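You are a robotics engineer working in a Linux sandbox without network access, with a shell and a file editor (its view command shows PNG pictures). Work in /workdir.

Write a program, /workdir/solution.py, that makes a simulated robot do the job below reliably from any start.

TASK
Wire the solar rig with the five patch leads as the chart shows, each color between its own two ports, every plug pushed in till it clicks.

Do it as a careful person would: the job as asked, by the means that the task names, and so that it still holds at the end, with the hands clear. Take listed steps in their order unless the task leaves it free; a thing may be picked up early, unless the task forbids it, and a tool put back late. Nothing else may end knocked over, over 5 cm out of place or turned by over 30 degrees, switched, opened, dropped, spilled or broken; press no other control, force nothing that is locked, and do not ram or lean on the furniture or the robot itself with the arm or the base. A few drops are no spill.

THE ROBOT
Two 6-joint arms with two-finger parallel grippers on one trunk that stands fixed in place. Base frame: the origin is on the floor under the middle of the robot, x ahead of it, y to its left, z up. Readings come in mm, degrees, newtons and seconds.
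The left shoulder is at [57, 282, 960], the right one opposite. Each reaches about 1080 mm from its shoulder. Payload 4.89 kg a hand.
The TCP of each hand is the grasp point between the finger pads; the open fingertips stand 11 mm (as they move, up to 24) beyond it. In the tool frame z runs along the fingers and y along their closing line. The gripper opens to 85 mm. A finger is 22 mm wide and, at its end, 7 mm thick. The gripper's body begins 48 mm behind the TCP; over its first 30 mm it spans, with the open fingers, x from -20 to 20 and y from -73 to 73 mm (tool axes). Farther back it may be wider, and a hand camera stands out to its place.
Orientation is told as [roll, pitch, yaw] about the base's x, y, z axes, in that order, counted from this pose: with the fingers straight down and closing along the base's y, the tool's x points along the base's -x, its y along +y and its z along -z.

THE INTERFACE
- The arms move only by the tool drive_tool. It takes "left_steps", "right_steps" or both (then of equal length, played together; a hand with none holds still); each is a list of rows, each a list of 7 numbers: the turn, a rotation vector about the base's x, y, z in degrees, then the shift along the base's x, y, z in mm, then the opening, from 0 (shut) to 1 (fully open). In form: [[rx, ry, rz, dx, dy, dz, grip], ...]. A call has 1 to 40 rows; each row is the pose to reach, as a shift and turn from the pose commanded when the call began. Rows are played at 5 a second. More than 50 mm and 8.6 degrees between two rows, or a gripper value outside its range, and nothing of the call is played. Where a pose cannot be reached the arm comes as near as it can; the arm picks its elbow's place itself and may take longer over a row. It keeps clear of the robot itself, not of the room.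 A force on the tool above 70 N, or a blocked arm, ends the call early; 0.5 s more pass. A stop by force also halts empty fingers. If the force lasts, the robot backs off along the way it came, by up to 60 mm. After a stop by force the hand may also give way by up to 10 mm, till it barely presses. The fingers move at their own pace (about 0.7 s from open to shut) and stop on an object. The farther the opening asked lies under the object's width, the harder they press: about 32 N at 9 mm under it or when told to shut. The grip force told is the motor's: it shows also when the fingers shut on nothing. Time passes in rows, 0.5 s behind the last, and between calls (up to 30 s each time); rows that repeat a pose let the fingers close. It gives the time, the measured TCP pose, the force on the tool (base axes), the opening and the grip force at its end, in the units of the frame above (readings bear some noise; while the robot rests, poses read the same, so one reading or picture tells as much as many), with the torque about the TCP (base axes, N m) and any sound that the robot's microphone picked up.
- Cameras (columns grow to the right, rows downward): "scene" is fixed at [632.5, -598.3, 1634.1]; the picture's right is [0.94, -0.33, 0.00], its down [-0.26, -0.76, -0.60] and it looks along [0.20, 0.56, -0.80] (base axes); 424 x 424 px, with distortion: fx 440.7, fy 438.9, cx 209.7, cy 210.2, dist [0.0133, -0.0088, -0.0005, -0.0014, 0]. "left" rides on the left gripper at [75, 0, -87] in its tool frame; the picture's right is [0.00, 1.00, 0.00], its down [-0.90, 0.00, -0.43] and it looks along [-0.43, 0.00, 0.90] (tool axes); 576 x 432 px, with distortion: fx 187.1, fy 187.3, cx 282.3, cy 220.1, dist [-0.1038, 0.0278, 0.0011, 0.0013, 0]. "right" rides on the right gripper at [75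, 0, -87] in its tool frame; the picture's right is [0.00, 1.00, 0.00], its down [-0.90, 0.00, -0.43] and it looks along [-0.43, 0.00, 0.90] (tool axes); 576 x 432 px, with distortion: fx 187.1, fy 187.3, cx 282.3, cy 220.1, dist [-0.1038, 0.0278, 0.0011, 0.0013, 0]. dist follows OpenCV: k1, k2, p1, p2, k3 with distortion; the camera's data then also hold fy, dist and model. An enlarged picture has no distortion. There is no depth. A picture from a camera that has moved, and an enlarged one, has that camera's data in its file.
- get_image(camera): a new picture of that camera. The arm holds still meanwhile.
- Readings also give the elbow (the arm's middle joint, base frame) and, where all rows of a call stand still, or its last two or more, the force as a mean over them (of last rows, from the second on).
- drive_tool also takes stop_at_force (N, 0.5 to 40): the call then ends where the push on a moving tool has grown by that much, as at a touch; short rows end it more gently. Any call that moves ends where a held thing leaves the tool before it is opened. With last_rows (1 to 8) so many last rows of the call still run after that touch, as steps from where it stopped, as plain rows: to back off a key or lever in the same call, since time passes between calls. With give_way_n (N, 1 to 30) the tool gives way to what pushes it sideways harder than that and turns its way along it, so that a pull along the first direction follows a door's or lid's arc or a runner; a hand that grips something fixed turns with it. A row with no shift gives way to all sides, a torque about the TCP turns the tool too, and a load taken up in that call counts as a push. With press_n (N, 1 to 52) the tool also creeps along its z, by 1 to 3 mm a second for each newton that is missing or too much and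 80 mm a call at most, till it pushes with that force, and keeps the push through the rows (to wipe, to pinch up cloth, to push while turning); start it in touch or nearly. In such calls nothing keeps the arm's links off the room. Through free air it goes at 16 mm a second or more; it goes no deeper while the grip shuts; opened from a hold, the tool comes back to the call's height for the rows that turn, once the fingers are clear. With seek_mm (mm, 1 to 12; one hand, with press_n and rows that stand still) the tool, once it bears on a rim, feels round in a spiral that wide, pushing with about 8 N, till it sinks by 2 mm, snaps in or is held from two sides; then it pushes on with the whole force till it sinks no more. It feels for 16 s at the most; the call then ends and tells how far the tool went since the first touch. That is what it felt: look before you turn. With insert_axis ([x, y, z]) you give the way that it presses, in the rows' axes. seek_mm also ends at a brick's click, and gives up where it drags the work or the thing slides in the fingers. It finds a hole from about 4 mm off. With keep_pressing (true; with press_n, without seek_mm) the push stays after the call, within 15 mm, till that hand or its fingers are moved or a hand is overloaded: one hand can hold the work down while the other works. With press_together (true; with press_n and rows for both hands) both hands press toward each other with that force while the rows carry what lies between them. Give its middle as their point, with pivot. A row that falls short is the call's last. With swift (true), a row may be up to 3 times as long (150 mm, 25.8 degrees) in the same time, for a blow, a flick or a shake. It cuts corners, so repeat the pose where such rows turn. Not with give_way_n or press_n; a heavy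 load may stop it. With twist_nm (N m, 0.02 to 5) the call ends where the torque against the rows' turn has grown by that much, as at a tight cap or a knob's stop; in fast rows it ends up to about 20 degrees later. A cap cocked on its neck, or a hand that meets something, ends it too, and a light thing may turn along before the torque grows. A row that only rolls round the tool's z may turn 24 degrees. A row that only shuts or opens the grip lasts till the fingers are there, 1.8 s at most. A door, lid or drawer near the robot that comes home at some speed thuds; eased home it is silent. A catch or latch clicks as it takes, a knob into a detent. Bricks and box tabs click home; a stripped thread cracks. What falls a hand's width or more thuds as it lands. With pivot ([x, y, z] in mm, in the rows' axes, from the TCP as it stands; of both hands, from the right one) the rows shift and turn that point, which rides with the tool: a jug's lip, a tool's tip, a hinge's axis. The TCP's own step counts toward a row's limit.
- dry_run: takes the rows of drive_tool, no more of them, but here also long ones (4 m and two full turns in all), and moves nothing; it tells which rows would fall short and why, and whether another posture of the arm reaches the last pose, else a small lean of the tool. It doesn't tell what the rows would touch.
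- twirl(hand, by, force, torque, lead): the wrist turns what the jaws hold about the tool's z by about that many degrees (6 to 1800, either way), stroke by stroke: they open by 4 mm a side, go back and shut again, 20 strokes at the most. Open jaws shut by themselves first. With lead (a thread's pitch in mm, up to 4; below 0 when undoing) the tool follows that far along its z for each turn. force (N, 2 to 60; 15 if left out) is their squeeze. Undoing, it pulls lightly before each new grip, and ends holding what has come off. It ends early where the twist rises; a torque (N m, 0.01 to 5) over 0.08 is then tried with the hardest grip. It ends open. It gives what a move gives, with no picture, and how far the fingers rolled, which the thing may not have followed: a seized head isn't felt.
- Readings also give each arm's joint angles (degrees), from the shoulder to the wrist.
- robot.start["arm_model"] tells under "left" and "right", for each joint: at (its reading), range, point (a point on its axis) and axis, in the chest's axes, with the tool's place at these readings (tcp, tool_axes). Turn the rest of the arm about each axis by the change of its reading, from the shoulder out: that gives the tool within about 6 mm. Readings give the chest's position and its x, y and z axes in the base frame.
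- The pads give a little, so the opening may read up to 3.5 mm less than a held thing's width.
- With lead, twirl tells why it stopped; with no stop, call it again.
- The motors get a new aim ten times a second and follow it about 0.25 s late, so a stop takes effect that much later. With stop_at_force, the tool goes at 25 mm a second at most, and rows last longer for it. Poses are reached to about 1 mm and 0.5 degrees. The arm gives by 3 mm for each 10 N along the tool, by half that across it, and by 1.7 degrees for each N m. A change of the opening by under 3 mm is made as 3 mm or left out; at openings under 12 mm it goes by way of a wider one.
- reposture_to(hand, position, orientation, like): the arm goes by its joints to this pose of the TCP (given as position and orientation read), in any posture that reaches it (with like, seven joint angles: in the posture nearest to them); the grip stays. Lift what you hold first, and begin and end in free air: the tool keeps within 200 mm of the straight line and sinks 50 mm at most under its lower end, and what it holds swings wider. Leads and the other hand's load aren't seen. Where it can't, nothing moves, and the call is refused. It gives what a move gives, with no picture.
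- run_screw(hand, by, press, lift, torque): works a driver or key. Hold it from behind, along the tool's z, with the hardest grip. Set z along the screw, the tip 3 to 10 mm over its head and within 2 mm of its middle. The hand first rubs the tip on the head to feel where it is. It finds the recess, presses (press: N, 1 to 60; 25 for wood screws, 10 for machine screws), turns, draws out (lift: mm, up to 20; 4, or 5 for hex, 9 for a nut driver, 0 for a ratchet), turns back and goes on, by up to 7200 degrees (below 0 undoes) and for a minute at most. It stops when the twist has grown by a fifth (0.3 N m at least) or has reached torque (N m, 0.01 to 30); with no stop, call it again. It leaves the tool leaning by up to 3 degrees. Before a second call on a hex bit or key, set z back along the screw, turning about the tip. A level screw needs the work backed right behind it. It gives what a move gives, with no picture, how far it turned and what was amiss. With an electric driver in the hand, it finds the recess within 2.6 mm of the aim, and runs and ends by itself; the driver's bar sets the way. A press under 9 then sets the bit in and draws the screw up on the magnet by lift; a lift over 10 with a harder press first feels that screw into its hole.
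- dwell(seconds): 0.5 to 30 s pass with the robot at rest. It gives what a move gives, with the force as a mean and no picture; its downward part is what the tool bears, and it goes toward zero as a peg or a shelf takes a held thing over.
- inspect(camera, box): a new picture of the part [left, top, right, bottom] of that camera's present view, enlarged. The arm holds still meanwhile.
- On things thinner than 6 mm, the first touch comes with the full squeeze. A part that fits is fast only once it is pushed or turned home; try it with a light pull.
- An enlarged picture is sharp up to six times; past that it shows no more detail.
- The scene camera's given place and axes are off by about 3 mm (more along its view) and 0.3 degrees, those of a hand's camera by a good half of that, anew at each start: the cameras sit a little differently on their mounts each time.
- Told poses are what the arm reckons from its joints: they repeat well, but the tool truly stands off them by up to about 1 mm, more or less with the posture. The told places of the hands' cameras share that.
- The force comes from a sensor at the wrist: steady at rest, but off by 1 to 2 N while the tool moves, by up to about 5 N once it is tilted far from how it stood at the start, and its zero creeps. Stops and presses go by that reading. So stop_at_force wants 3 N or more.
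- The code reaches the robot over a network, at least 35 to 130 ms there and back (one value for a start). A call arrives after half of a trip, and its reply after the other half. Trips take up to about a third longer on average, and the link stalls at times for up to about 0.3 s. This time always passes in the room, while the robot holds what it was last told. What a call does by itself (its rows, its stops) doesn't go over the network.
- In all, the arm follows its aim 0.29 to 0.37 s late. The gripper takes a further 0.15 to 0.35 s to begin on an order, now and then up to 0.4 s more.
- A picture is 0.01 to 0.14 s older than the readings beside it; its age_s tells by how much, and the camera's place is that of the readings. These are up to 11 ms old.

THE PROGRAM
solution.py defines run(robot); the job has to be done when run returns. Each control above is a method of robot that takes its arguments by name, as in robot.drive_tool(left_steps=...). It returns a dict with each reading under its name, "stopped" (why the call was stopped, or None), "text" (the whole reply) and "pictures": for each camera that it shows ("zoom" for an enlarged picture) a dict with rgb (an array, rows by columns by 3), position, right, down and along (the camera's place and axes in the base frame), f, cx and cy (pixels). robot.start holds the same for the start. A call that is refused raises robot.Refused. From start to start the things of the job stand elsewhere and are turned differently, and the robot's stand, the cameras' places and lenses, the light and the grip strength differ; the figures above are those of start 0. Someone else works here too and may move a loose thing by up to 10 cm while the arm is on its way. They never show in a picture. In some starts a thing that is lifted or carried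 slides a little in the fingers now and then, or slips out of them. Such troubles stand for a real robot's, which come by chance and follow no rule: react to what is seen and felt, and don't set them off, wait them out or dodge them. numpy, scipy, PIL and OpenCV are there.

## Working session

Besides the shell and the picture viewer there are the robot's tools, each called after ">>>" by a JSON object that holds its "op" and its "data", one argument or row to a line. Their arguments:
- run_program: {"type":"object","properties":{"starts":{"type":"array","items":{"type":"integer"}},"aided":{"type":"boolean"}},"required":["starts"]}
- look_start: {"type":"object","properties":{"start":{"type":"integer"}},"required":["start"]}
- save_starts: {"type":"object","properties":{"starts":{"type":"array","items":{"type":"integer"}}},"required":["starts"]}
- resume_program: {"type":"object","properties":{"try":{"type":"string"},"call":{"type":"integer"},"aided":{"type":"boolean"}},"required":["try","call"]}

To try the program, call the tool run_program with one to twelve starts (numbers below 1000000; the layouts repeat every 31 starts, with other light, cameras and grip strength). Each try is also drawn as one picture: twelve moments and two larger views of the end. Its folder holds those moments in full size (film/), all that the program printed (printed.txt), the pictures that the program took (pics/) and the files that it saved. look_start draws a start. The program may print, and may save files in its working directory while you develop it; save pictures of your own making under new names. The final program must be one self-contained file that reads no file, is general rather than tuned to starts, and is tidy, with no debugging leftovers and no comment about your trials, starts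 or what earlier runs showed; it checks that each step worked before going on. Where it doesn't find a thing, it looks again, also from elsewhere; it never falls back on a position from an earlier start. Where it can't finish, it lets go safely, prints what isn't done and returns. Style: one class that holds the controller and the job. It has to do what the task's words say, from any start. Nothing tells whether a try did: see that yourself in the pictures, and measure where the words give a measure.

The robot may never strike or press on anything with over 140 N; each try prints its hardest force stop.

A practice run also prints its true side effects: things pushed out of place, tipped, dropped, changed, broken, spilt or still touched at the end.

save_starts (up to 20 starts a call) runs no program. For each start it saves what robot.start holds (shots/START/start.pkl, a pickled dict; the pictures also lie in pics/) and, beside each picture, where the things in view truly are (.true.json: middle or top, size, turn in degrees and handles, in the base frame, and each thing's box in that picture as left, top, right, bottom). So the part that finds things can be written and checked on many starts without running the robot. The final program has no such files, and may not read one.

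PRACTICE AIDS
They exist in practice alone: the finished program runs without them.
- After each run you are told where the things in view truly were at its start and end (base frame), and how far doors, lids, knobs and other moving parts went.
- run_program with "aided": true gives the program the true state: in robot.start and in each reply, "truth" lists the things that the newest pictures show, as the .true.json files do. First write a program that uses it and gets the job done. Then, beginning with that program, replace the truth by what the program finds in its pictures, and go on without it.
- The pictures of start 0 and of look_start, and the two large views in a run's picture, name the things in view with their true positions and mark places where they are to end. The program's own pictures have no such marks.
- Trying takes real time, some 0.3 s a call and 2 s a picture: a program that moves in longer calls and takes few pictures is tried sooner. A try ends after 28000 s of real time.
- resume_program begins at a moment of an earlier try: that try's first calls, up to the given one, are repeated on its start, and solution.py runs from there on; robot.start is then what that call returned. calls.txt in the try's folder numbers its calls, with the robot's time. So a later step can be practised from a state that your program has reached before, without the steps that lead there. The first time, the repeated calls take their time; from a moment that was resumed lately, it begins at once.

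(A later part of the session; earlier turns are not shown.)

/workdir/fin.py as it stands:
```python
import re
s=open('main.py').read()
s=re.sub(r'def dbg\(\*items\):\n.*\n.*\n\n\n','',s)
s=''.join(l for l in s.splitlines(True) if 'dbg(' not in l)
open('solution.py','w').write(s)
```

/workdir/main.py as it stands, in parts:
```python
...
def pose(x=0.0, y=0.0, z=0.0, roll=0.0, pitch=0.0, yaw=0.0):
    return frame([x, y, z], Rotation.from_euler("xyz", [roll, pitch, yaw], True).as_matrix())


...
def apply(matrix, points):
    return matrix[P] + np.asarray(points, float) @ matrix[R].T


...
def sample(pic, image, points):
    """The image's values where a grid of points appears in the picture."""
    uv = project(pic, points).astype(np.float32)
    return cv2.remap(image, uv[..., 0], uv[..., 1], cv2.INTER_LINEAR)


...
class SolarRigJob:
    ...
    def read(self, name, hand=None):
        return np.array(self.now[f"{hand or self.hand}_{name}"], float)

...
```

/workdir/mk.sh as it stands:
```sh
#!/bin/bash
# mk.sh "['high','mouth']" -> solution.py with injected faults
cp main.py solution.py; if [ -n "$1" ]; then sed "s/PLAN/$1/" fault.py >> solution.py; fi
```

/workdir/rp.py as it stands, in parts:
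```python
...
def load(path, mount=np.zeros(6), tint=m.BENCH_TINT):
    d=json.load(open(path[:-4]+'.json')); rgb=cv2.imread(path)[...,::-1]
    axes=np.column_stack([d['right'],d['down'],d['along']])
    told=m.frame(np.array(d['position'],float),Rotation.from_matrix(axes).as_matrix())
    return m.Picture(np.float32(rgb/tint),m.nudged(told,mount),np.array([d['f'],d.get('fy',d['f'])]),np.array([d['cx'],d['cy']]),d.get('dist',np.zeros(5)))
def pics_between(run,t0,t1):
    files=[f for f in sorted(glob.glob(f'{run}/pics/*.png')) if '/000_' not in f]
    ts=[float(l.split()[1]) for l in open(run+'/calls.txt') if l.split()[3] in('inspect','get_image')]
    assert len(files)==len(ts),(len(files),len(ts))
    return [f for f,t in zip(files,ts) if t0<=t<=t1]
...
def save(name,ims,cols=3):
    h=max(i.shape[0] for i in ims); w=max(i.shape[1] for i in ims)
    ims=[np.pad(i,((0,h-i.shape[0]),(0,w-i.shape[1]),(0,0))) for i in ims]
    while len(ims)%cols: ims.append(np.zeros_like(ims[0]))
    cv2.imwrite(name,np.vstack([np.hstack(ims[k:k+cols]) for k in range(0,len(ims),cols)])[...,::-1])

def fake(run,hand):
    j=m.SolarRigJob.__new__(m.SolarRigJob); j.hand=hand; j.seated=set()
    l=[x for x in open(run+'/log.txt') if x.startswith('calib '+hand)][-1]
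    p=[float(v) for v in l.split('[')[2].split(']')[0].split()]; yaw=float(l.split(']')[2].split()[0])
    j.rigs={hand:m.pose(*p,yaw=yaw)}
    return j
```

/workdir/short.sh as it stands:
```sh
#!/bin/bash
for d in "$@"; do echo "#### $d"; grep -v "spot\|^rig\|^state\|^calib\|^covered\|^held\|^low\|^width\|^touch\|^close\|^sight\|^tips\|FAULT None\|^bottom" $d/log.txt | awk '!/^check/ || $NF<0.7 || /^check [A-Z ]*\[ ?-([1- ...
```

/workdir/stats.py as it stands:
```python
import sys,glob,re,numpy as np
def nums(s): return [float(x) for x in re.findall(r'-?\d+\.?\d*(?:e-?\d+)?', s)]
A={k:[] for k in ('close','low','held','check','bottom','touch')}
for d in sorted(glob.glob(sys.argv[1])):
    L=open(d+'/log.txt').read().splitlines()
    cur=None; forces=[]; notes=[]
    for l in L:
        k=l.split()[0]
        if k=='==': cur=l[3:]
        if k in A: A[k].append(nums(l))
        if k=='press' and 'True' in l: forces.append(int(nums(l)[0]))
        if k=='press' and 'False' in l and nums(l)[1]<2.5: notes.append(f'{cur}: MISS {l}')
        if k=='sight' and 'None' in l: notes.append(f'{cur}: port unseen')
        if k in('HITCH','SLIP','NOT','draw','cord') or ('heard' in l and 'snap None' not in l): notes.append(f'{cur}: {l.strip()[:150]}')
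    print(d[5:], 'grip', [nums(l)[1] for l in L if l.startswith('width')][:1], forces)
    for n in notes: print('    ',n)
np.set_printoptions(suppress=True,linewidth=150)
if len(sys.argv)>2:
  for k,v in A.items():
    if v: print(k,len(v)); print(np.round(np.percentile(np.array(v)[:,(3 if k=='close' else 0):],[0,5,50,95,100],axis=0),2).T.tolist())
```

```bash
cd /workdir && ./short.sh runs/025_* | grep -v "^== [A-Za-z .0-9]*|press 21 False [3-9][.0-9]*|press 25 True [0-9.]*$" | cut -c1-420; python3 stats.py 'runs/025_*' 1 | tail -12; grep -h "^calib" runs/025_*/log.txt | awk '{print $2,$3,$(NF-2),$(NF-1),$NF}' | tr '\n' ';'
```

```text
#### runs/025_start1000
== LOGGER USB right 345.4|SLIP [ 0.3  0.6 -1.3] -0.48 1.11 -0.75|press 21 True 9.95
== CAMERA LAN right 434.7|press 21 True 13.65|
#### runs/025_start10009
== CAMERA LAN right 456.0|SLIP [ 1.  -0.5  0.9] -0.22 0.08 1.4|press 21 True 12.74|
#### runs/025_start11010
== BATTERY DC left 449.0|press 21 True 10.01|check REGULATOR LOAD [-0.4 -0.8 -0. ] [ 0.2 -0.1 -0.1] 1.0|
#### runs/025_start12011
== ROUTER USB right 378.0|press 21 False 4.86|press 25 False 5.37|press 31 True 9.14
== BATTERY DC left 435.1|press 21 True 9.83|
#### runs/025_start2001
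== BATTERY DC left 435.1|press 21 False 6.5|press 25 True 10.2|
#### runs/025_start3002
== LOGGER USB right 228.0|SLIP [ 1.5 -0.5 -0.3] -0.26 1.27 0.83|press 21 False 5.91|press 25 False 6.55|press 31 True 10.47
== BATTERY DC left 460.9|press 21 True 10.66|
#### runs/025_start4003
== SOLAR OUT left 56.2|SLIP [ 0.5 -0.2 -0.6] -2.7 0.79 -0.09|press 21 True 11.03
== CAMERA LAN right 421.7|press 21 True 13.59|
#### runs/025_start5004
== LOGGER USB right 296.9|SLIP [-0.2  0.5 -1.1] -0.4 0.63 -0.93|press 21 True 10.27
== ROUTER LAN right 433.4|SLIP [ 1.8  0.6 -1.8] -1.94 2.56 -0.1|press 21 False 10.62|press 25 True 15.7|
#### runs/025_start6005
== LOGGER USB right 315.1|SLIP [ 1.8  0.8 -0.5] -0.74 1.63 0.86|press 21 True 9.9
== CAMERA LAN right 447.6|SLIP [ 1.8  1.5 -1.7] -1.47 2.41 0.11|   heard/stopped 466.7 None stopped in row 10 (right hand): the held thing left the tool; the commanded pose i|HITCH 466.7 the right hand fell short: stopped in row 10 (right hand): the held thing left the tool; the comma|check CAMERA LAN [ 0. -0.  0.] [ 0.  0. -0.] 0.0|NOT IN CAMERA LAN None
== CAMERA LAN right 476.3|press 21 True 13.14|
#### runs/025_start7006
== CAMERA LAN right 436.8|press 21 True 13.25|
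#### runs/025_start8007
== CAMERA LAN right 446.8|press 21 True 13.03|
#### runs/025_start9008
== REGULATOR LOAD left 442.1|press 21 False 6.54|press 25 True 10.62|
close 121
[[-2.8, -0.6, 0.0, 0.5, 1.2], [-2.3, -1.6, -0.5, 0.2, 0.9], [-62.2, -39.0, 11.5, 43.7, 70.8], [0.8, 0.98, 1.0, 1.0, 1.0]]
low 121
[[-1.4, -1.1, -0.4, 0.3, 2.1], [-1.4, -0.4, 0.1, 0.5, 4.7], [-1.1, 0.2, 1.4, 2.9, 3.4], [-0.8, -0.4, -0.1, 0.4, 0.7], [-6.7, -0.5, 0.1, 0.9, 3.4], [-62.1, -39.0, 11.4, 43.7, 70.8], [0.77, 0.86, 1.0, 1.0, 1.0]]
held 241
[[-1.3, -0.4, 0.4, 1.2, 1.8], [-2.0, -0.8, 0.0, 0.9, 1.5], [-1.8, -1.0, -0.2, 0.6, 1.4], [-2.7, -1.05, -0.42, 0.43, 1.69], [0.68, 0.78, 0.91, 0.99, 1.0]]
check 121
[[-0.4, 0.1, 0.5, 1.0, 1.2], [-0.8, -0.6, 0.1, 0.6, 1.0], [0.0, 0.0, 0.0, 0.0, 0.0], [-0.3, -0.2, 0.0, 0.2, 0.2], [-0.7, -0.4, 0.1, 0.8, 1.3], [-0.9, -0.5, 0.0, 0.5, 0.7], [0.0, 0.83, 1.0, 1.0, 1.0]]
bottom 120
[[-0.75, -0.26, 0.55, 1.13, 2.62]]
touch 121
[[-0.5, -0.3, 0.2, 0.8, 1.3], [-0.7, -0.6, 0.1, 0.7, 1.0], [-3.5, -2.2, -0.4, 1.7, 2.9]]
left 20 [0.2 0.4 0.6];right 20 [0.4 0.6 0.8];left 20 [0.1 0.4 0.7];right 20 [0.3 0.6 0.7];left 20 [0.4 0.8 1.4];right 20 [0.4 0.9 1.4];left 20 [0.5 1.4 1.7];right 20 [0.4 0.9 1.4];left 20 [0.3 0.4 0.8];right 20 [0.3 0.5 0.9];left 20 [0.2 0.5 0.7];right 20 [0.2 0.7 0.9];left 20 [0.2 0.6 0.7];right 20 [0.1 0.5 0.8];left 20 [0.2 0.6 0.9];right 20 [0.3 0.5 0.7];left 20 [0.2 0.7 1.1];right 20 [0.2 0.6 0.7];left 20 [0.2 0.6 0.8];right 20 [0.2 0.4 0.5];left 20 [0.1 0.3 0.5];right 20 [0.2 0.6 0.9];left 20 [0.4 0.5 0.9];right 20 [0.4 0.9 1.3];
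```

```bash
cd /workdir && grep -A24 "== CAMERA LAN right 447" runs/025_start6005/log.txt | cut -c1-120; python3 -c "
from rp import *
fs=pics_between('runs/025_start6005',447,481)
print(len(fs))
save('v/s6005.png',[cv2.resize(cv2.imread(f)[...,::-1],(432,324)) for f in [fs[i] for i in (0,1,2,3,5,6)]],3)
"
```

```text
== CAMERA LAN right 447.6
   spot 15 0.82 [ 751.7 -106.8] -54
close [ 751.  -105.8  746.7] [ -0.8   0.3 -41. ] 0.8
touch [-0.3 -0.5  2.4]
low [2.1 4.7 2.2] [ -0.4  -6.7 -41.4] 0.81
width 15.2 48.0
held [ 1.8  1.5 -1.7] -1.47 0.77
SLIP [ 1.8  1.5 -1.7] -1.47 2.41 0.11
tips [-3.5 -1.5 -1. ]
   heard/stopped 466.7 None stopped in row 10 (right hand): the held thing left the tool; the commanded pose is now the 
HITCH 466.7 the right hand fell short: stopped in row 10 (right hand): the held thing left the tool; the commanded pose 
check CAMERA LAN [ 0. -0.  0.] [ 0.  0. -0.] 0.0
NOT IN CAMERA LAN None
   spot 15 0.83 [843.  -94.2] -18
covered [('CAMERA LAN', 0.7)]
== CAMERA LAN right 476.3
   spot 15 0.89 [841.8 -93.4] -18
close [841.6 -93.  746.1] [ 0.  -0.4 -4.7] 1.0
touch [ 0.1 -0.6 -0.6]
low [-0.4  0.3  1.4] [ 0.  -0.1 -4.7] 0.96
width 14.8 47.6
held [ 0.4  1.5 -0. ] -0.48 0.83
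tips [-0.8 -1.5 -3.7]
held [ 1.   0.1 -0.4] -0.53 0.83
tips [-0.8 -1.6 -3.7]
7
```

View /workdir/v/s6005.png

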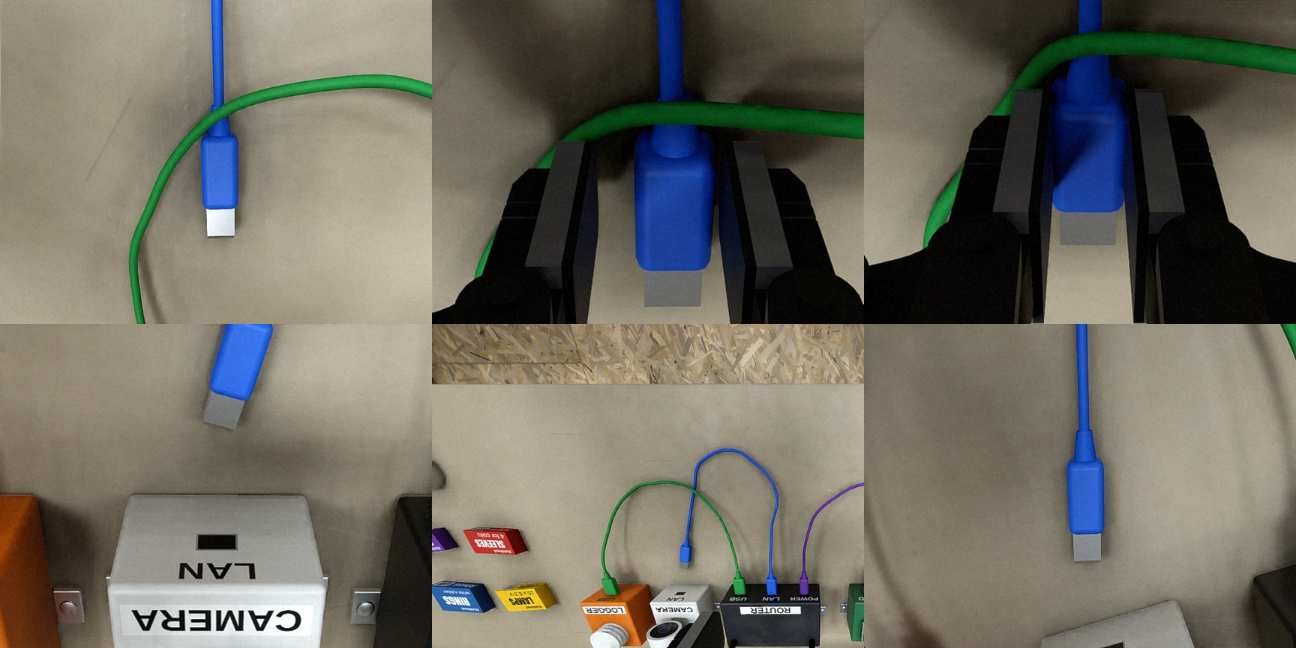

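```bash
cd /workdir && cp main.py main_v6.py && python3 fin.py && python3 - <<'E'
import ast,re
src=open('solution.py').read(); t=ast.parse(src)
for f in ast.walk(t):
    if isinstance(f,ast.FunctionDef):
        st={n.id for n in ast.walk(f) if isinstance(n,ast.Name) and isinstance(n.ctx,ast.Store)}|{a.arg for a in f.args.args}
        ld={n.id for n in ast.walk(f) if isinstance(n,ast.Name) and isinstance(n.ctx,ast.Load)}
        if st-ld-{'_','self'}: print('unused in',f.name,st-ld-{'_','self'})
        if len(re.findall(r'\b'+f.name+r'\b',src))<2 and f.name!='__init__': print('uncalled',f.name)
for n in re.findall(r'^([A-Z_]+) =',src,re.M)+re.findall(r'import (.*)',src):
    for k in re.split(r',\s*| as ',n):
        if len(re.findall(r'\b'+k+r'\b',src))<2: print('unused',k)
E
grep -n "#" solution.py | grep -v "# ---" | cut -c1-130; sed -n '/def choose/,/def grasp_on/p;/def push_home/,/def insert/p;/def wire(/,$p' solution.py
```

```text
24:BODY, BOOT = 14, 24         # from a plug's middle to its body's ends and to its boot's end
25:CORD = 4                    # a cord's thickness
27:# The chart: each color's kind of plug and its two ports, the left one first.
38:# The rig: where the ports lie along it, and the colored fronts by which it is found.
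44:BENCH_FRONT = 280           # from the ports to the bench's front edge
45:BENCH_HEIGHT = 740          # a first guess, refined by sighting the ports
48:# Each color's hue, the hue's half width and the least saturation, with the bench taken as grey.
54:FINGER = 24                 # from the TCP to the tips of nearly shut fingers
55:LEAN = 12                   # the hand leans back by this, to stay clear of the devices
56:STANDOFF = 17               # from a plug's tip to its port while both are sighted
57:ARM_STIFFNESS = 3.6         # N per mm
58:GENTLE = 12                 # the most that a cord is pulled with
59:MAX_SETBACKS = 10           # a port is given up after so many failed tries
61:P, R = np.s_[:3, 3], np.s_[:3, :3]      # a pose's place and its axes
191:    grain = np.float32(np.cos(37 * y + 53 * z))     # keeps a blank front from matching
311:        self.lenses = {}            # each hand's camera, in its tool's frame
315:        self.rigs = {}              # the rig's pose as each hand has measured it
316:        self.seated = set()         # the ports whose plugs have clicked
317:        self.setbacks = dict.fromkeys(PORT_Y, 0)    # the failed tries at each port ...
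318:        self.misses = dict.fromkeys(PORT_Y, 0)      # ... and the last ones that gripped no plug
319:        self.holding = None         # the color in the fingers
320:        self.held = None            # the held plug's pose in the tool's frame ...
321:        self.held_looks = None      # ... and the same as the camera alone makes it out
800:            self.ease(port)         # a plug may still click as the push comes off
    def choose(self, jobs):
        """A plug that no other cord lies over, and whose own will not lie over other loose ones."""
        def cost(job):
            others = [apply(inv(self.port(job.port)), other.plug[P])
                      for other in jobs if other is not job]
            crowding = sum(np.exp(-(y / 30) ** 2) * (2 if x > -70 else 1) for x, y, _ in others)
            put_off = 3 * (self.setbacks[job.port] // 4)
            return crowding + job.covered + put_off - PORT_Y[job.port] / 2000

        return min(jobs, key=cost)

    # ---------------------------------------------------------------- taking a plug

    @staticmethod
    def grasp_on(plug, shape):
    def push_home(self, port):
        """Pushes the held plug in, harder as needed, till it clicks; else draws it back."""
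        tip = SHAPE_OF[self.holding].tip
        self.check_grip()
        self.clicked = False
        for force, rock in ((21, 0), (25, 3), (31, 3), (38, 4), (45, 4)):
            self.press(port, force, rock, 20 if rock else 14)
            depth = self.plug_in_hand(port)[0] + BODY + tip
            if self.clicked or not 2.5 < depth < tip + 3:
                break
        if not self.clicked:
            self.ease(port)         # a plug may still click as the push comes off
        if self.clicked:
            self.press(port, min(force, 28), rows=5)
            self.ease(port)
            return True
        self.move(shifted(self.tool(), -port[:3, 0] * (depth + STANDOFF)), step=10)
        return False

    def insert(self, name):
    def wire(self, job):
        """Takes one plug and plugs it in."""
        self.misses[job.port] += 1
        self.pick_hand(job.plug, job.port)
        self.take(job.plug, COLOR_OF[job.port])
        self.misses[job.port] = 0
        self.carry(job.port)
        self.insert(job.port)
        self.seated.add(job.port)
        self.let_go()

    def attempt(self, step, *args):
        """Runs a step; if it fails, leaves the hand empty and clear.  Tells whether it worked."""
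        try:
            step(*args)
            return True
        except (RuntimeError, ValueError, cv2.error, self.robot.Refused) as trouble:
            print(f"Setback: {trouble}")
            if step != self.recover and self.hand in self.rigs:
                self.attempt(self.recover)
            return False

    def wire_loose_plugs(self):
        """Plugs in what lies on the bench, looking afresh before each plug."""
        while len(self.seated) < len(PORT_Y):
            jobs = self.find_jobs()
            if not jobs:
                return
            job = self.choose(jobs)
            if self.misses[job.port] == 2:
                self.misses[job.port] = 0
                self.attempt(self.draw_out, job.plug, COLOR_OF[job.port])
            elif self.attempt(self.wire, job):
                continue
            else:
                self.attempt(self.check_port, job.port)
            self.setbacks[job.port] += 1

    def wire_rig(self):
        """Wires and checks in turn, till a look at every port finds nothing to put right."""
        for _ in range(4):
            self.attempt(self.wire_loose_plugs)
            self.clicked = False
            for name in sorted(PORT_Y, key=lambda name: -PORT_Y[name] * SIDES[self.hand]):
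                self.attempt(self.check_port, name)
            if len(self.seated) == len(PORT_Y) and not self.clicked:
                return

    def run(self):
        if self.attempt(self.survey):
            self.wire_rig()
        self.attempt(self.park)
        missing = [name for name in PORT_Y if name not in self.seated]
        if missing:
            print("Not done: no plug clicked into " + ", ".join(missing))
        else:
            print("All ten plugs are in.")


def run(robot):
    SolarRigJob(robot).run()
```

```bash
cd /workdir && md5sum solution.py && cp solution.py final_v6.py && python3 -c "
L=[11,15,20,23,1,2,3,6,7,10,12,16,19,21,24,25,28,29,30,11,22,26]
print([31*(700+977*i)+l for i,l in enumerate(L)])"
```

```text
aee46e2541c5cf43fb846c699a02ad23  solution.py
[21711, 52002, 82294, 112584, 142849, 173137, 203425, 233715, 264003, 294293, 324582, 354873, 385163, 415452, 445742, 476030, 506320, 536608, 566896, 597164, 627462, 657753]
```

>>> {"op": "run_program", "data": {
  "starts": [21711,52002,82294,112584,142849,173137,203425,233715,264003,294293]
}}

```text
start 21711: the program ran to its end; ended at 764 s after 515 calls; force stops 0; side effects: none; picture: runs/026_start21711/film.png
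truly, at the start (base frame, mm): yellow patch lead middle [595.0, 151.0, 743.0]; yellow patch plug middle [656.0, 257.0, 746.0], turned -57.0 degrees; yellow patch plug middle [717.0, 161.0, 746.0], turned -57.0 degrees; red patch lead middle [629.0, 4.0, 744.0]; red patch plug middle [719.0, 84.0, 746.0], turned -75.0 degrees; red patch plug middle [748.0, -26.0, 746.0], turned -78.0 degrees; purple patch lead middle [678.0, -91.0, 744.0]; purple patch plug middle [724.0, 23.0, 746.0], turned -51.0 degrees; purple patch plug middle [792.0, -62.0, 746.0], turned -46.0 degrees; blue patch lead middle [714.0, -184.0, 744.0]; blue patch plug middle [809.0, -105.0, 747.0], turned -78.0 degrees; blue patch plug middle [834.0, -217.0, 746.0], turned -78.0 degrees; green patch lead middle [684.0, -271.0, 744.0]; green patch plug middle [761.0, -175.0, 745.0], turned -66.0 degrees; green patch plug middle [804.0, -281.0, 745.0], turned -66.0 degrees; brass panel nut middle [534.0, 484.0, 765.0], turned -78.0 degrees
truly, at the end (base frame, mm): yellow patch lead middle [689.0, 231.0, 758.0]; yellow patch plug middle [765.0, 348.0, 776.0], turned -78.0 degrees; yellow patch plug middle [805.0, 152.0, 776.0], turned -78.0 degrees; red patch lead middle [698.0, 153.0, 758.0]; red patch plug middle [786.0, 245.0, 776.0], turned -78.0 degrees; red patch plug middle [815.0, 103.0, 776.0], turned -78.0 degrees; purple patch lead middle [744.0, -43.0, 758.0]; purple patch plug middle [825.0, 54.0, 776.0], turned -78.0 degrees; purple patch plug middle [845.0, -45.0, 775.0], turned -77.0 degrees; blue patch lead middle [767.0, -174.0, 756.0]; blue patch plug middle [857.0, -93.0, 776.0], turned -78.0 degrees; blue patch plug middle [886.0, -234.0, 776.0], turned -79.0 degrees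; green patch lead middle [788.0, -259.0, 759.0]; green patch plug middle [865.0, -142.0, 776.0], turned -78.0 degrees; green patch plug middle [906.0, -338.0, 776.0], turned -79.0 degrees; brass panel nut middle [522.0, 543.0, 765.0], turned -78.0 degrees
Setback: there is no room for the fingers at the blue plug
Setback: there is no room for the fingers at the blue plug
Setback: the right hand fell short: stopped in row 3 (right hand): the force on the tool changed by as much as was asked; the commanded pose now lies on the row's line, as far along as the tool got
Setback: the right hand fell short: stopped in row 3 (right hand): the force on the tool changed by as much as was asked; the commanded pose now lies on the row's line, as far along as the tool got
Setback: the right hand fell short: stopped in row 3 (right hand): the force on the tool changed by as much as was asked; the commanded pose now lies on the row's line, as far along as the tool got
Setback: there is no room for the fingers at the blue plug
Setback: there is no room for the fingers at the blue plug
All ten plugs are in.

start 52002: the program ran to its end; ended at 558 s after 386 calls; force stops 0; side effects: none; picture: runs/026_start52002/film.png
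truly, at the start (base frame, mm): yellow patch lead middle [675.0, 430.0, 743.0]; yellow patch plug middle [792.0, 467.0, 746.0], turned -101.0 degrees; yellow patch plug middle [770.0, 355.0, 746.0], turned -101.0 degrees; red patch lead middle [674.0, 187.0, 743.0]; red patch plug middle [780.0, 248.0, 746.0], turned -88.0 degrees; red patch plug middle [784.0, 134.0, 746.0], turned -88.0 degrees; purple patch lead middle [718.0, 9.0, 743.0]; purple patch plug middle [812.0, 87.0, 746.0], turned -78.0 degrees; purple patch plug middle [835.0, -25.0, 746.0], turned -78.0 degrees; blue patch lead middle [722.0, -170.0, 743.0]; blue patch plug middle [810.0, -82.0, 746.0], turned -72.0 degrees; blue patch plug middle [844.0, -191.0, 746.0], turned -72.0 degrees; green patch lead middle [771.0, -340.0, 743.0]; green patch plug middle [854.0, -251.0, 745.0], turned -71.0 degrees; green patch plug middle [892.0, -358.0, 745.0], turned -71.0 degrees; brass panel nut middle [570.0, 520.0, 765.0], turned -78.0 degrees
truly, at the end (base frame, mm): yellow patch lead middle [724.0, 264.0, 760.0]; yellow patch plug middle [801.0, 383.0, 776.0], turned -79.0 degrees; yellow patch plug middle [841.0, 187.0, 776.0], turned -78.0 degrees; red patch lead middle [734.0, 189.0, 757.0]; red patch plug middle [822.0, 280.0, 776.0], turned -78.0 degrees; red patch plug middle [851.0, 138.0, 776.0], turned -78.0 degrees; purple patch lead middle [766.0, 20.0, 759.0]; purple patch plug middle [861.0, 89.0, 776.0], turned -79.0 degrees; purple patch plug middle [881.0, -9.0, 776.0], turned -79.0 degrees; blue patch lead middle [803.0, -148.0, 758.0]; blue patch plug middle [893.0, -57.0, 776.0], turned -78.0 degrees; blue patch plug middle [922.0, -199.0, 776.0], turned -78.0 degrees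; green patch lead middle [824.0, -224.0, 760.0]; green patch plug middle [901.0, -107.0, 776.0], turned -78.0 degrees; green patch plug middle [941.0, -302.0, 776.0], turned -79.0 degrees; brass panel nut middle [558.0, 578.0, 765.0], turned -78.0 degrees
Setback: there is no room for the fingers at the yellow plug
Setback: there is no room for the fingers at the yellow plug
All ten plugs are in.

start 82294: the program ran to its end; ended at 591 s after 383 calls; force stops 0; side effects: none; picture: runs/026_start82294/film.png
truly, at the start (base frame, mm): yellow patch lead middle [639.0, 440.0, 743.0]; yellow patch plug middle [751.0, 490.0, 746.0], turned -94.0 degrees; yellow patch plug middle [743.0, 376.0, 746.0], turned -94.0 degrees; red patch lead middle [636.0, 273.0, 743.0]; red patch plug middle [756.0, 300.0, 746.0], turned -105.0 degrees; red patch plug middle [726.0, 190.0, 746.0], turned -105.0 degrees; purple patch lead middle [634.0, 28.0, 743.0]; purple patch plug middle [726.0, 107.0, 746.0], turned -77.0 degrees; purple patch plug middle [752.0, -4.0, 746.0], turned -77.0 degrees; blue patch lead middle [715.0, -112.0, 743.0]; blue patch plug middle [811.0, -34.0, 746.0], turned -78.0 degrees; blue patch plug middle [834.0, -146.0, 746.0], turned -78.0 degrees; green patch lead middle [753.0, -299.0, 743.0]; green patch plug middle [844.0, -217.0, 745.0], turned -76.0 degrees; green patch plug middle [872.0, -328.0, 745.0], turned -76.0 degrees; black jack insert middle [652.0, 550.0, 758.0], turned -78.0 degrees
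truly, at the end (base frame, mm): yellow patch lead middle [688.0, 300.0, 760.0]; yellow patch plug middle [765.0, 419.0, 776.0], turned -79.0 degrees; yellow patch plug middle [805.0, 223.0, 776.0], turned -79.0 degrees; red patch lead middle [698.0, 224.0, 757.0]; red patch plug middle [786.0, 316.0, 776.0], turned -78.0 degrees; red patch plug middle [816.0, 174.0, 776.0], turned -78.0 degrees; purple patch lead middle [731.0, 56.0, 758.0]; purple patch plug middle [825.0, 125.0, 776.0], turned -79.0 degrees; purple patch plug middle [846.0, 27.0, 776.0], turned -78.0 degrees; blue patch lead middle [767.0, -113.0, 758.0]; blue patch plug middle [857.0, -22.0, 776.0], turned -78.0 degrees; blue patch plug middle [886.0, -164.0, 776.0], turned -78.0 degrees; green patch lead middle [788.0, -189.0, 760.0]; green patch plug middle [865.0, -71.0, 776.0], turned -78.0 degrees; green patch plug middle [906.0, -267.0, 776.0], turned -79.0 degrees; brass panel nut middle [534.0, 555.0, 765.0], turned -78.0 degrees
Setback: there is no room for the fingers at the yellow plug
Setback: there is no room for the fingers at the yellow plug
All ten plugs are in.

start 112584: the program ran to its end; ended at 580 s after 385 calls; force stops 0; side effects: none; picture: runs/026_start112584/film.png
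truly, at the start (base frame, mm): yellow patch lead middle [577.0, 319.0, 743.0]; yellow patch plug middle [696.0, 346.0, 746.0], turned -105.0 degrees; yellow patch plug middle [667.0, 236.0, 746.0], turned -105.0 degrees; red patch lead middle [630.0, 162.0, 743.0]; red patch plug middle [738.0, 219.0, 746.0], turned -90.0 degrees; red patch plug middle [738.0, 105.0, 746.0], turned -90.0 degrees; purple patch lead middle [655.0, 1.0, 743.0]; purple patch plug middle [767.0, 50.0, 746.0], turned -94.0 degrees; purple patch plug middle [759.0, -64.0, 746.0], turned -94.0 degrees; blue patch lead middle [638.0, -232.0, 743.0]; blue patch plug middle [702.0, -122.0, 746.0], turned -55.0 degrees; blue patch plug middle [755.0, -219.0, 747.0], turned -53.0 degrees; green patch lead middle [686.0, -335.0, 744.0]; green patch plug middle [805.0, -304.0, 745.0], turned -102.0 degrees; green patch plug middle [779.0, -414.0, 745.0], turned -104.0 degrees; black jack insert middle [652.0, 480.0, 758.0], turned -78.0 degrees
truly, at the end (base frame, mm): yellow patch lead middle [688.0, 231.0, 759.0]; yellow patch plug middle [765.0, 348.0, 776.0], turned -78.0 degrees; yellow patch plug middle [805.0, 152.0, 776.0], turned -78.0 degrees; red patch lead middle [699.0, 151.0, 757.0]; red patch plug middle [786.0, 245.0, 776.0], turned -78.0 degrees; red patch plug middle [815.0, 103.0, 776.0], turned -78.0 degrees; purple patch lead middle [731.0, -15.0, 758.0]; purple patch plug middle [825.0, 54.0, 776.0], turned -78.0 degrees; purple patch plug middle [846.0, -44.0, 776.0], turned -78.0 degrees; blue patch lead middle [768.0, -185.0, 756.0]; blue patch plug middle [857.0, -93.0, 776.0], turned -78.0 degrees; blue patch plug middle [886.0, -234.0, 775.0], turned -80.0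 degrees; green patch lead middle [788.0, -260.0, 759.0]; green patch plug middle [865.0, -142.0, 776.0], turned -78.0 degrees; green patch plug middle [906.0, -338.0, 776.0], turned -78.0 degrees; brass panel nut middle [522.0, 543.0, 765.0], turned -78.0 degrees
Setback: the right hand fell short: stopped in row 2 (right hand): the force on the tool changed by as much as was asked; the commanded pose now lies on the row's line, as far along as the tool got
Setback: there is no room for the fingers at the green plug
All ten plugs are in.

start 142849: the program ran to its end; ended at 506 s after 336 calls; force stops 0; side effects: none; picture: runs/026_start142849/film.png
truly, at the start (base frame, mm): yellow patch lead middle [655.0, 363.0, 743.0]; yellow patch plug middle [757.0, 431.0, 746.0], turned -84.0 degrees; yellow patch plug middle [768.0, 317.0, 746.0], turned -84.0 degrees; red patch lead middle [663.0, 158.0, 743.0]; red patch plug middle [757.0, 235.0, 746.0], turned -78.0 degrees; red patch plug middle [780.0, 124.0, 746.0], turned -78.0 degrees; purple patch lead middle [718.0, 9.0, 743.0]; purple patch plug middle [812.0, 87.0, 746.0], turned -78.0 degrees; purple patch plug middle [835.0, -25.0, 746.0], turned -78.0 degrees; blue patch lead middle [750.0, -148.0, 743.0]; blue patch plug middle [846.0, -70.0, 746.0], turned -78.0 degrees; blue patch plug middle [869.0, -181.0, 746.0], turned -78.0 degrees; green patch lead middle [736.0, -228.0, 744.0]; green patch plug middle [827.0, -147.0, 745.0], turned -76.0 degrees; green patch plug middle [854.0, -257.0, 745.0], turned -76.0 degrees; black jack insert middle [687.0, 515.0, 758.0], turned -78.0 degrees
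truly, at the end (base frame, mm): yellow patch lead middle [723.0, 266.0, 759.0]; yellow patch plug middle [801.0, 383.0, 776.0], turned -78.0 degrees; yellow patch plug middle [841.0, 187.0, 776.0], turned -79.0 degrees; red patch lead middle [734.0, 187.0, 757.0]; red patch plug middle [822.0, 280.0, 776.0], turned -79.0 degrees; red patch plug middle [851.0, 138.0, 776.0], turned -78.0 degrees; purple patch lead middle [766.0, 20.0, 759.0]; purple patch plug middle [861.0, 89.0, 776.0], turned -78.0 degrees; purple patch plug middle [881.0, -9.0, 776.0], turned -78.0 degrees; blue patch lead middle [803.0, -148.0, 758.0]; blue patch plug middle [893.0, -57.0, 776.0], turned -78.0 degrees; blue patch plug middle [922.0, -199.0, 776.0], turned -79.0 degrees; green patch lead middle [824.0, -225.0, 760.0]; green patch plug middle [901.0, -107.0, 776.0], turned -78.0 degrees; green patch plug middle [941.0, -302.0, 776.0], turned -79.0 degrees; brass panel nut middle [558.0, 578.0, 765.0], turned -78.0 degrees
All ten plugs are in.

start 173137: the program ran to its end; ended at 503 s after 339 calls; force stops 0; side effects: none; picture: runs/026_start173137/film.png
truly, at the start (base frame, mm): yellow patch lead middle [576.0, 317.0, 743.0]; yellow patch plug middle [689.0, 366.0, 746.0], turned -95.0 degrees; yellow patch plug middle [679.0, 252.0, 746.0], turned -95.0 degrees; red patch lead middle [615.0, 236.0, 744.0]; red patch plug middle [710.0, 314.0, 746.0], turned -78.0 degrees; red patch plug middle [733.0, 202.0, 746.0], turned -78.0 degrees; purple patch lead middle [609.0, 68.0, 743.0]; purple patch plug middle [704.0, 145.0, 746.0], turned -79.0 degrees; purple patch plug middle [726.0, 33.0, 746.0], turned -79.0 degrees; blue patch lead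 middle [611.0, -129.0, 743.0]; blue patch plug middle [679.0, -25.0, 746.0], turned -61.0 degrees; blue patch plug middle [735.0, -125.0, 746.0], turned -61.0 degrees; green patch lead middle [702.0, -267.0, 743.0]; green patch plug middle [801.0, -195.0, 745.0], turned -82.0 degrees; green patch plug middle [817.0, -308.0, 745.0], turned -82.0 degrees; cut-off relay middle [673.0, 606.0, 766.0], turned -78.0 degrees
truly, at the end (base frame, mm): yellow patch lead middle [653.0, 337.0, 758.0]; yellow patch plug middle [730.0, 454.0, 776.0], turned -78.0 degrees; yellow patch plug middle [770.0, 258.0, 776.0], turned -78.0 degrees; red patch lead middle [663.0, 259.0, 758.0]; red patch plug middle [751.0, 351.0, 776.0], turned -78.0 degrees; red patch plug middle [780.0, 209.0, 776.0], turned -78.0 degrees; purple patch lead middle [695.0, 91.0, 759.0]; purple patch plug middle [790.0, 160.0, 776.0], turned -78.0 degrees; purple patch plug middle [810.0, 62.0, 776.0], turned -79.0 degrees; blue patch lead middle [732.0, -77.0, 758.0]; blue patch plug middle [822.0, 13.0, 776.0], turned -78.0 degrees; blue patch plug middle [851.0, -128.0, 776.0], turned -79.0 degrees; green patch lead middle [753.0, -154.0, 760.0]; green patch plug middle [830.0, -36.0, 776.0], turned -78.0 degrees; green patch plug middle [870.0, -232.0, 776.0], turned -78.0 degrees; brass panel nut middle [499.0, 590.0, 765.0], turned -78.0 degrees
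All ten plugs are in.

start 203425: the program ran to its end; ended at 511 s after 340 calls; force stops 0; side effects: none; picture: runs/026_start203425/film.png
truly, at the start (base frame, mm): yellow patch lead middle [628.0, 319.0, 743.0]; yellow patch plug middle [724.0, 395.0, 746.0], turned -79.0 degrees; yellow patch plug middle [745.0, 282.0, 746.0], turned -79.0 degrees; red patch lead middle [686.0, 166.0, 744.0]; red patch plug middle [780.0, 243.0, 746.0], turned -78.0 degrees; red patch plug middle [803.0, 132.0, 746.0], turned -78.0 degrees; purple patch lead middle [639.0, 103.0, 743.0]; purple patch plug middle [748.0, 160.0, 746.0], turned -90.0 degrees; purple patch plug middle [747.0, 46.0, 746.0], turned -90.0 degrees; blue patch lead middle [687.0, -59.0, 743.0]; blue patch plug middle [792.0, 7.0, 746.0], turned -85.0 degrees; blue patch plug middle [801.0, -107.0, 746.0], turned -85.0 degrees; green patch lead middle [785.0, -380.0, 743.0]; green patch plug middle [835.0, -268.0, 745.0], turned -52.0 degrees; green patch plug middle [906.0, -358.0, 745.0], turned -52.0 degrees; black jack insert middle [687.0, 515.0, 758.0], turned -78.0 degrees
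truly, at the end (base frame, mm): yellow patch lead middle [724.0, 265.0, 758.0]; yellow patch plug middle [801.0, 383.0, 776.0], turned -78.0 degrees; yellow patch plug middle [841.0, 187.0, 776.0], turned -79.0 degrees; red patch lead middle [747.0, 164.0, 759.0]; red patch plug middle [822.0, 280.0, 776.0], turned -78.0 degrees; red patch plug middle [851.0, 138.0, 776.0], turned -78.0 degrees; purple patch lead middle [766.0, 31.0, 759.0]; purple patch plug middle [861.0, 89.0, 776.0], turned -79.0 degrees; purple patch plug middle [881.0, -9.0, 776.0], turned -79.0 degrees; blue patch lead middle [803.0, -150.0, 758.0]; blue patch plug middle [893.0, -57.0, 776.0], turned -78.0 degrees; blue patch plug middle [922.0, -199.0, 776.0], turned -79.0 degrees; green patch lead middle [823.0, -223.0, 760.0]; green patch plug middle [901.0, -106.0, 776.0], turned -78.0 degrees; green patch plug middle [941.0, -303.0, 776.0], turned -78.0 degrees; brass panel nut middle [558.0, 578.0, 765.0], turned -78.0 degrees
All ten plugs are in.

start 233715: the program ran to its end; ended at 525 s after 348 calls; force stops 0; side effects: none; picture: runs/026_start233715/film.png
truly, at the start (base frame, mm): yellow patch lead middle [591.0, 283.0, 744.0]; yellow patch plug middle [694.0, 365.0, 746.0], turned -81.0 degrees; yellow patch plug middle [697.0, 244.0, 747.0], turned -71.0 degrees; red patch lead middle [627.0, 165.0, 744.0]; red patch plug middle [750.0, 190.0, 746.0], turned -101.0 degrees; red patch plug middle [714.0, 84.0, 746.0], turned -108.0 degrees; purple patch lead middle [683.0, -26.0, 743.0]; purple patch plug middle [777.0, 51.0, 746.0], turned -78.0 degrees; purple patch plug middle [800.0, -60.0, 746.0], turned -78.0 degrees; blue patch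 lead middle [679.0, -184.0, 743.0]; blue patch plug middle [782.0, -115.0, 746.0], turned -84.0 degrees; blue patch plug middle [795.0, -228.0, 746.0], turned -84.0 degrees; green patch lead middle [706.0, -394.0, 743.0]; green patch plug middle [755.0, -282.0, 745.0], turned -52.0 degrees; green patch plug middle [826.0, -371.0, 745.0], turned -52.0 degrees; black jack insert middle [652.0, 480.0, 758.0], turned -78.0 degrees
truly, at the end (base frame, mm): yellow patch lead middle [689.0, 230.0, 758.0]; yellow patch plug middle [765.0, 348.0, 776.0], turned -78.0 degrees; yellow patch plug middle [805.0, 152.0, 776.0], turned -78.0 degrees; red patch lead middle [699.0, 152.0, 758.0]; red patch plug middle [786.0, 245.0, 776.0], turned -78.0 degrees; red patch plug middle [815.0, 103.0, 776.0], turned -79.0 degrees; purple patch lead middle [731.0, -15.0, 759.0]; purple patch plug middle [825.0, 54.0, 776.0], turned -78.0 degrees; purple patch plug middle [846.0, -44.0, 776.0], turned -78.0 degrees; blue patch lead middle [767.0, -183.0, 758.0]; blue patch plug middle [857.0, -92.0, 776.0], turned -78.0 degrees; blue patch plug middle [886.0, -235.0, 776.0], turned -78.0 degrees; green patch lead middle [788.0, -260.0, 760.0]; green patch plug middle [865.0, -142.0, 776.0], turned -78.0 degrees; green patch plug middle [906.0, -338.0, 776.0], turned -79.0 degrees; brass panel nut middle [522.0, 543.0, 765.0], turned -78.0 degrees
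All ten plugs are in.

start 264003: the program ran to its end; ended at 512 s after 342 calls; force stops 0; side effects: none; picture: runs/026_start264003/film.png
truly, at the start (base frame, mm): yellow patch lead middle [609.0, 327.0, 743.0]; yellow patch plug middle [720.0, 379.0, 746.0], turned -93.0 degrees; yellow patch plug middle [714.0, 265.0, 746.0], turned -93.0 degrees; red patch lead middle [650.0, 130.0, 743.0]; red patch plug middle [745.0, 208.0, 746.0], turned -78.0 degrees; red patch plug middle [768.0, 96.0, 746.0], turned -78.0 degrees; purple patch lead middle [658.0, 28.0, 744.0]; purple patch plug middle [716.0, 137.0, 746.0], turned -55.0 degrees; purple patch plug middle [779.0, 42.0, 746.0], turned -55.0 degrees; blue patch lead middle [709.0, -157.0, 743.0]; blue patch plug middle [822.0, -106.0, 746.0], turned -93.0 degrees; blue patch plug middle [816.0, -219.0, 746.0], turned -93.0 degrees; green patch lead middle [689.0, -398.0, 743.0]; green patch plug middle [749.0, -291.0, 745.0], turned -57.0 degrees; green patch plug middle [811.0, -387.0, 745.0], turned -57.0 degrees; brass panel nut middle [534.0, 484.0, 765.0], turned -78.0 degrees
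truly, at the end (base frame, mm): yellow patch lead middle [688.0, 231.0, 760.0]; yellow patch plug middle [765.0, 348.0, 776.0], turned -78.0 degrees; yellow patch plug middle [805.0, 152.0, 776.0], turned -79.0 degrees; red patch lead middle [699.0, 151.0, 757.0]; red patch plug middle [786.0, 245.0, 776.0], turned -78.0 degrees; red patch plug middle [816.0, 103.0, 776.0], turned -78.0 degrees; purple patch lead middle [731.0, -18.0, 759.0]; purple patch plug middle [825.0, 54.0, 776.0], turned -78.0 degrees; purple patch plug middle [846.0, -44.0, 776.0], turned -78.0 degrees; blue patch lead middle [767.0, -183.0, 758.0]; blue patch plug middle [857.0, -92.0, 776.0], turned -78.0 degrees; blue patch plug middle [886.0, -235.0, 776.0], turned -78.0 degrees; green patch lead middle [788.0, -260.0, 760.0]; green patch plug middle [865.0, -142.0, 776.0], turned -78.0 degrees; green patch plug middle [906.0, -338.0, 776.0], turned -79.0 degrees; brass panel nut middle [522.0, 543.0, 765.0], turned -78.0 degrees
All ten plugs are in.

start 294293: the program ran to its end; ended at 491 s after 340 calls; force stops 0; side effects: none; picture: runs/026_start294293/film.png
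truly, at the start (base frame, mm): yellow patch lead middle [584.0, 254.0, 744.0]; yellow patch plug middle [696.0, 303.0, 746.0], turned -94.0 degrees; yellow patch plug middle [688.0, 189.0, 746.0], turned -94.0 degrees; red patch lead middle [643.0, 178.0, 743.0]; red patch plug middle [749.0, 241.0, 746.0], turned -87.0 degrees; red patch plug middle [754.0, 127.0, 746.0], turned -87.0 degrees; purple patch lead middle [728.0, 1.0, 743.0]; purple patch plug middle [828.0, 72.0, 746.0], turned -83.0 degrees; purple patch plug middle [842.0, -41.0, 746.0], turned -83.0 degrees; blue patch lead middle [678.0, -116.0, 743.0]; blue patch plug middle [726.0, -2.0, 747.0], turned -50.0 degrees; blue patch plug middle [800.0, -89.0, 746.0], turned -50.0 degrees; green patch lead middle [694.0, -321.0, 742.0]; green patch plug middle [790.0, -245.0, 745.0], turned -79.0 degrees; green patch plug middle [811.0, -357.0, 745.0], turned -79.0 degrees; brass panel nut middle [570.0, 520.0, 765.0], turned -78.0 degrees
truly, at the end (base frame, mm): yellow patch lead middle [723.0, 266.0, 760.0]; yellow patch plug middle [801.0, 383.0, 776.0], turned -78.0 degrees; yellow patch plug middle [841.0, 187.0, 776.0], turned -79.0 degrees; red patch lead middle [734.0, 186.0, 757.0]; red patch plug middle [822.0, 280.0, 776.0], turned -78.0 degrees; red patch plug middle [851.0, 138.0, 776.0], turned -78.0 degrees; purple patch lead middle [766.0, 19.0, 759.0]; purple patch plug middle [861.0, 89.0, 776.0], turned -78.0 degrees; purple patch plug middle [881.0, -9.0, 776.0], turned -78.0 degrees; blue patch lead middle [803.0, -150.0, 758.0]; blue patch plug middle [893.0, -57.0, 776.0], turned -78.0 degrees; blue patch plug middle [922.0, -199.0, 776.0], turned -79.0 degrees; green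 patch lead middle [824.0, -224.0, 758.0]; green patch plug middle [901.0, -107.0, 776.0], turned -78.0 degrees; green patch plug middle [941.0, -303.0, 776.0], turned -79.0 degrees; brass panel nut middle [558.0, 578.0, 765.0], turned -78.0 degrees
All ten plugs are in.
```

```bash
cd /workdir && cat > t21.py <<'E'
import sys
from rp import *
run=sys.argv[1]; t0,t1=float(sys.argv[2]),float(sys.argv[3])
files=[f for f in sorted(glob.glob(f'{run}/pics/*.png')) if '/000_' not in f]
ts=[float(l.split()[1]) for l in open(run+'/calls.txt') if l.split()[3] in('inspect','get_image')]
rig=fake('runs/022_start42','right').rig
ims=[]
for f,t in zip(files,ts):
    if t0<=t<=t1:
        pic=load(f)
        if pic.pose[2,3]>1080 and pic.f[0]<400:
            x,y=np.meshgrid(np.arange(-290,20),np.arange(90,-290,-1))
            pts=m.apply(rig,np.stack([x.T,y.T,0*x.T-30],-1))[::-1]
            im=np.uint8(np.clip(m.sample(pic,pic.rgb*m.BENCH_TINT,pts),0,255))
            if (im.sum(-1)==0).mean()<0.2:
                cv2.putText(im,str(t),(2,300),0,0.6,(255,255,255),2); ims.append(im)
print(len(ims)); save('v/seq.png',ims[:12],4)
E
python3 t21.py runs/026_start21711 280 760
```

```text
14
```

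View /workdir/v/seq.png

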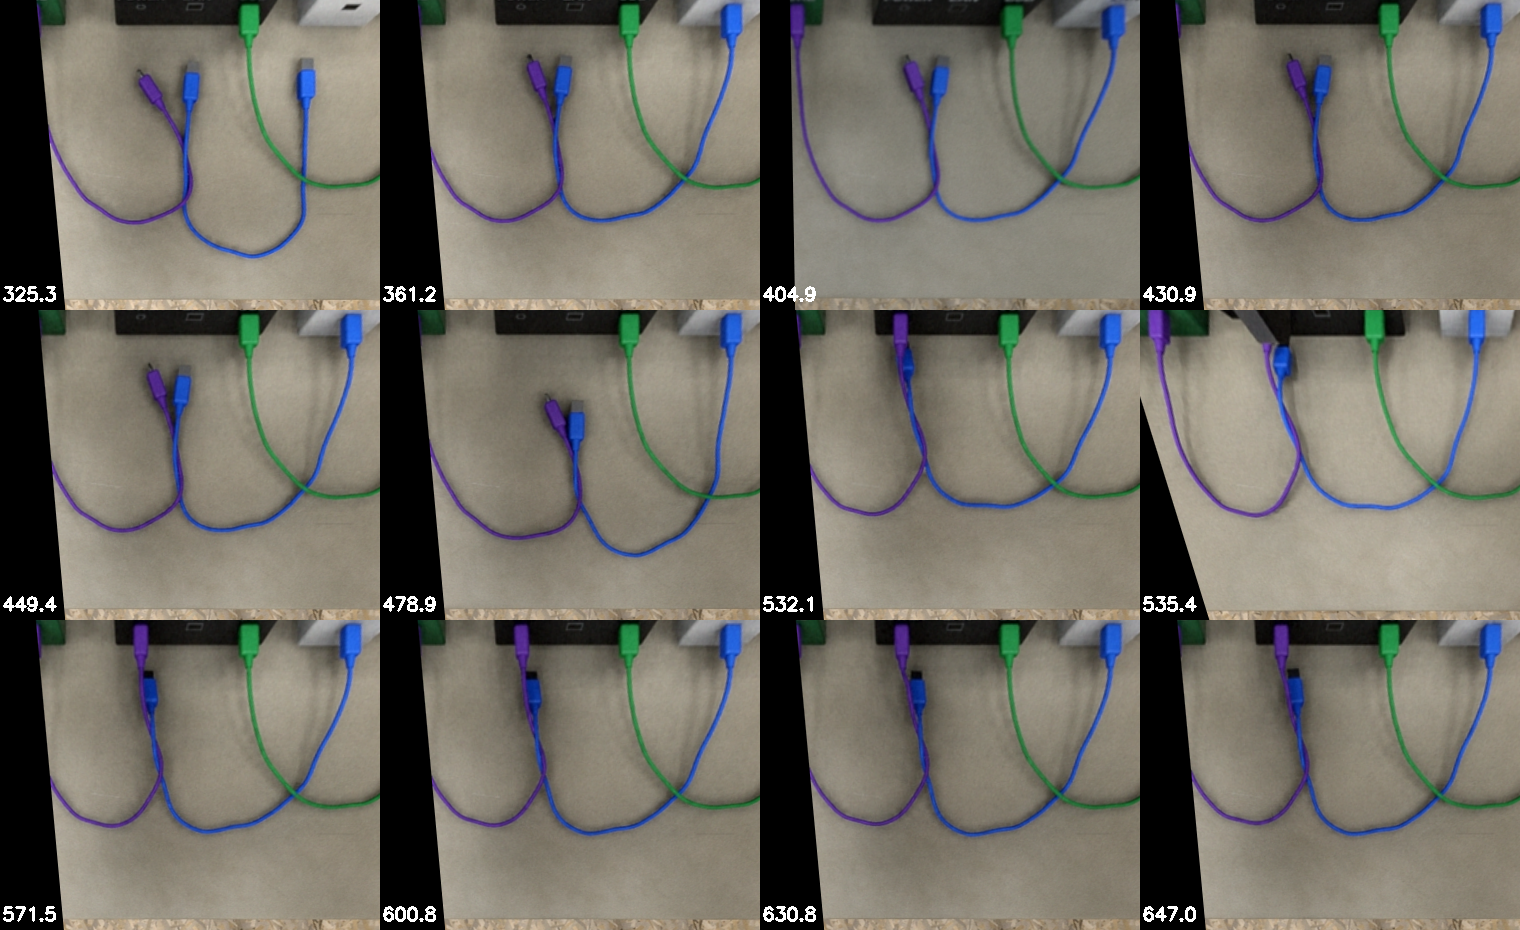

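```bash
cd /workdir && ./mk.sh
```

```text
(no output)
```

>>> {"op": "run_program", "data": {
  "starts": [21711]
}}

```text
start 21711: the program ran to its end; ended at 638 s after 427 calls; force stops 0; side effects: none; picture: runs/027_start21711/film.png
truly, at the start (base frame, mm): yellow patch lead middle [595.0, 151.0, 743.0]; yellow patch plug middle [656.0, 257.0, 746.0], turned -57.0 degrees; yellow patch plug middle [717.0, 161.0, 746.0], turned -57.0 degrees; red patch lead middle [629.0, 4.0, 744.0]; red patch plug middle [719.0, 84.0, 746.0], turned -75.0 degrees; red patch plug middle [748.0, -26.0, 746.0], turned -78.0 degrees; purple patch lead middle [678.0, -91.0, 744.0]; purple patch plug middle [724.0, 23.0, 746.0], turned -51.0 degrees; purple patch plug middle [792.0, -62.0, 746.0], turned -46.0 degrees; blue patch lead middle [714.0, -184.0, 744.0]; blue patch plug middle [809.0, -105.0, 747.0], turned -78.0 degrees; blue patch plug middle [834.0, -217.0, 746.0], turned -78.0 degrees; green patch lead middle [684.0, -271.0, 744.0]; green patch plug middle [761.0, -175.0, 745.0], turned -66.0 degrees; green patch plug middle [804.0, -281.0, 745.0], turned -66.0 degrees; brass panel nut middle [534.0, 484.0, 765.0], turned -78.0 degrees
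truly, at the end (base frame, mm): yellow patch lead middle [689.0, 230.0, 758.0]; yellow patch plug middle [765.0, 348.0, 776.0], turned -78.0 degrees; yellow patch plug middle [805.0, 152.0, 776.0], turned -78.0 degrees; red patch lead middle [698.0, 152.0, 758.0]; red patch plug middle [786.0, 245.0, 776.0], turned -78.0 degrees; red patch plug middle [815.0, 103.0, 777.0], turned -78.0 degrees; purple patch lead middle [746.0, -44.0, 760.0]; purple patch plug middle [825.0, 54.0, 776.0], turned -78.0 degrees; purple patch plug middle [845.0, -44.0, 775.0], turned -78.0 degrees; blue patch lead middle [767.0, -178.0, 757.0]; blue patch plug middle [857.0, -92.0, 776.0], turned -78.0 degrees; blue patch plug middle [886.0, -234.0, 776.0], turned -79.0 degrees; green patch lead middle [788.0, -259.0, 760.0]; green patch plug middle [865.0, -142.0, 776.0], turned -78.0 degrees; green patch plug middle [906.0, -338.0, 776.0], turned -79.0 degrees; brass panel nut middle [522.0, 543.0, 765.0], turned -78.0 degrees
Setback: there is no room for the fingers at the blue plug
Setback: there is no room for the fingers at the blue plug
Setback: the blue plug is not where it was seen
Setback: the blue plug is not where it was seen
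All ten plugs are in.
```

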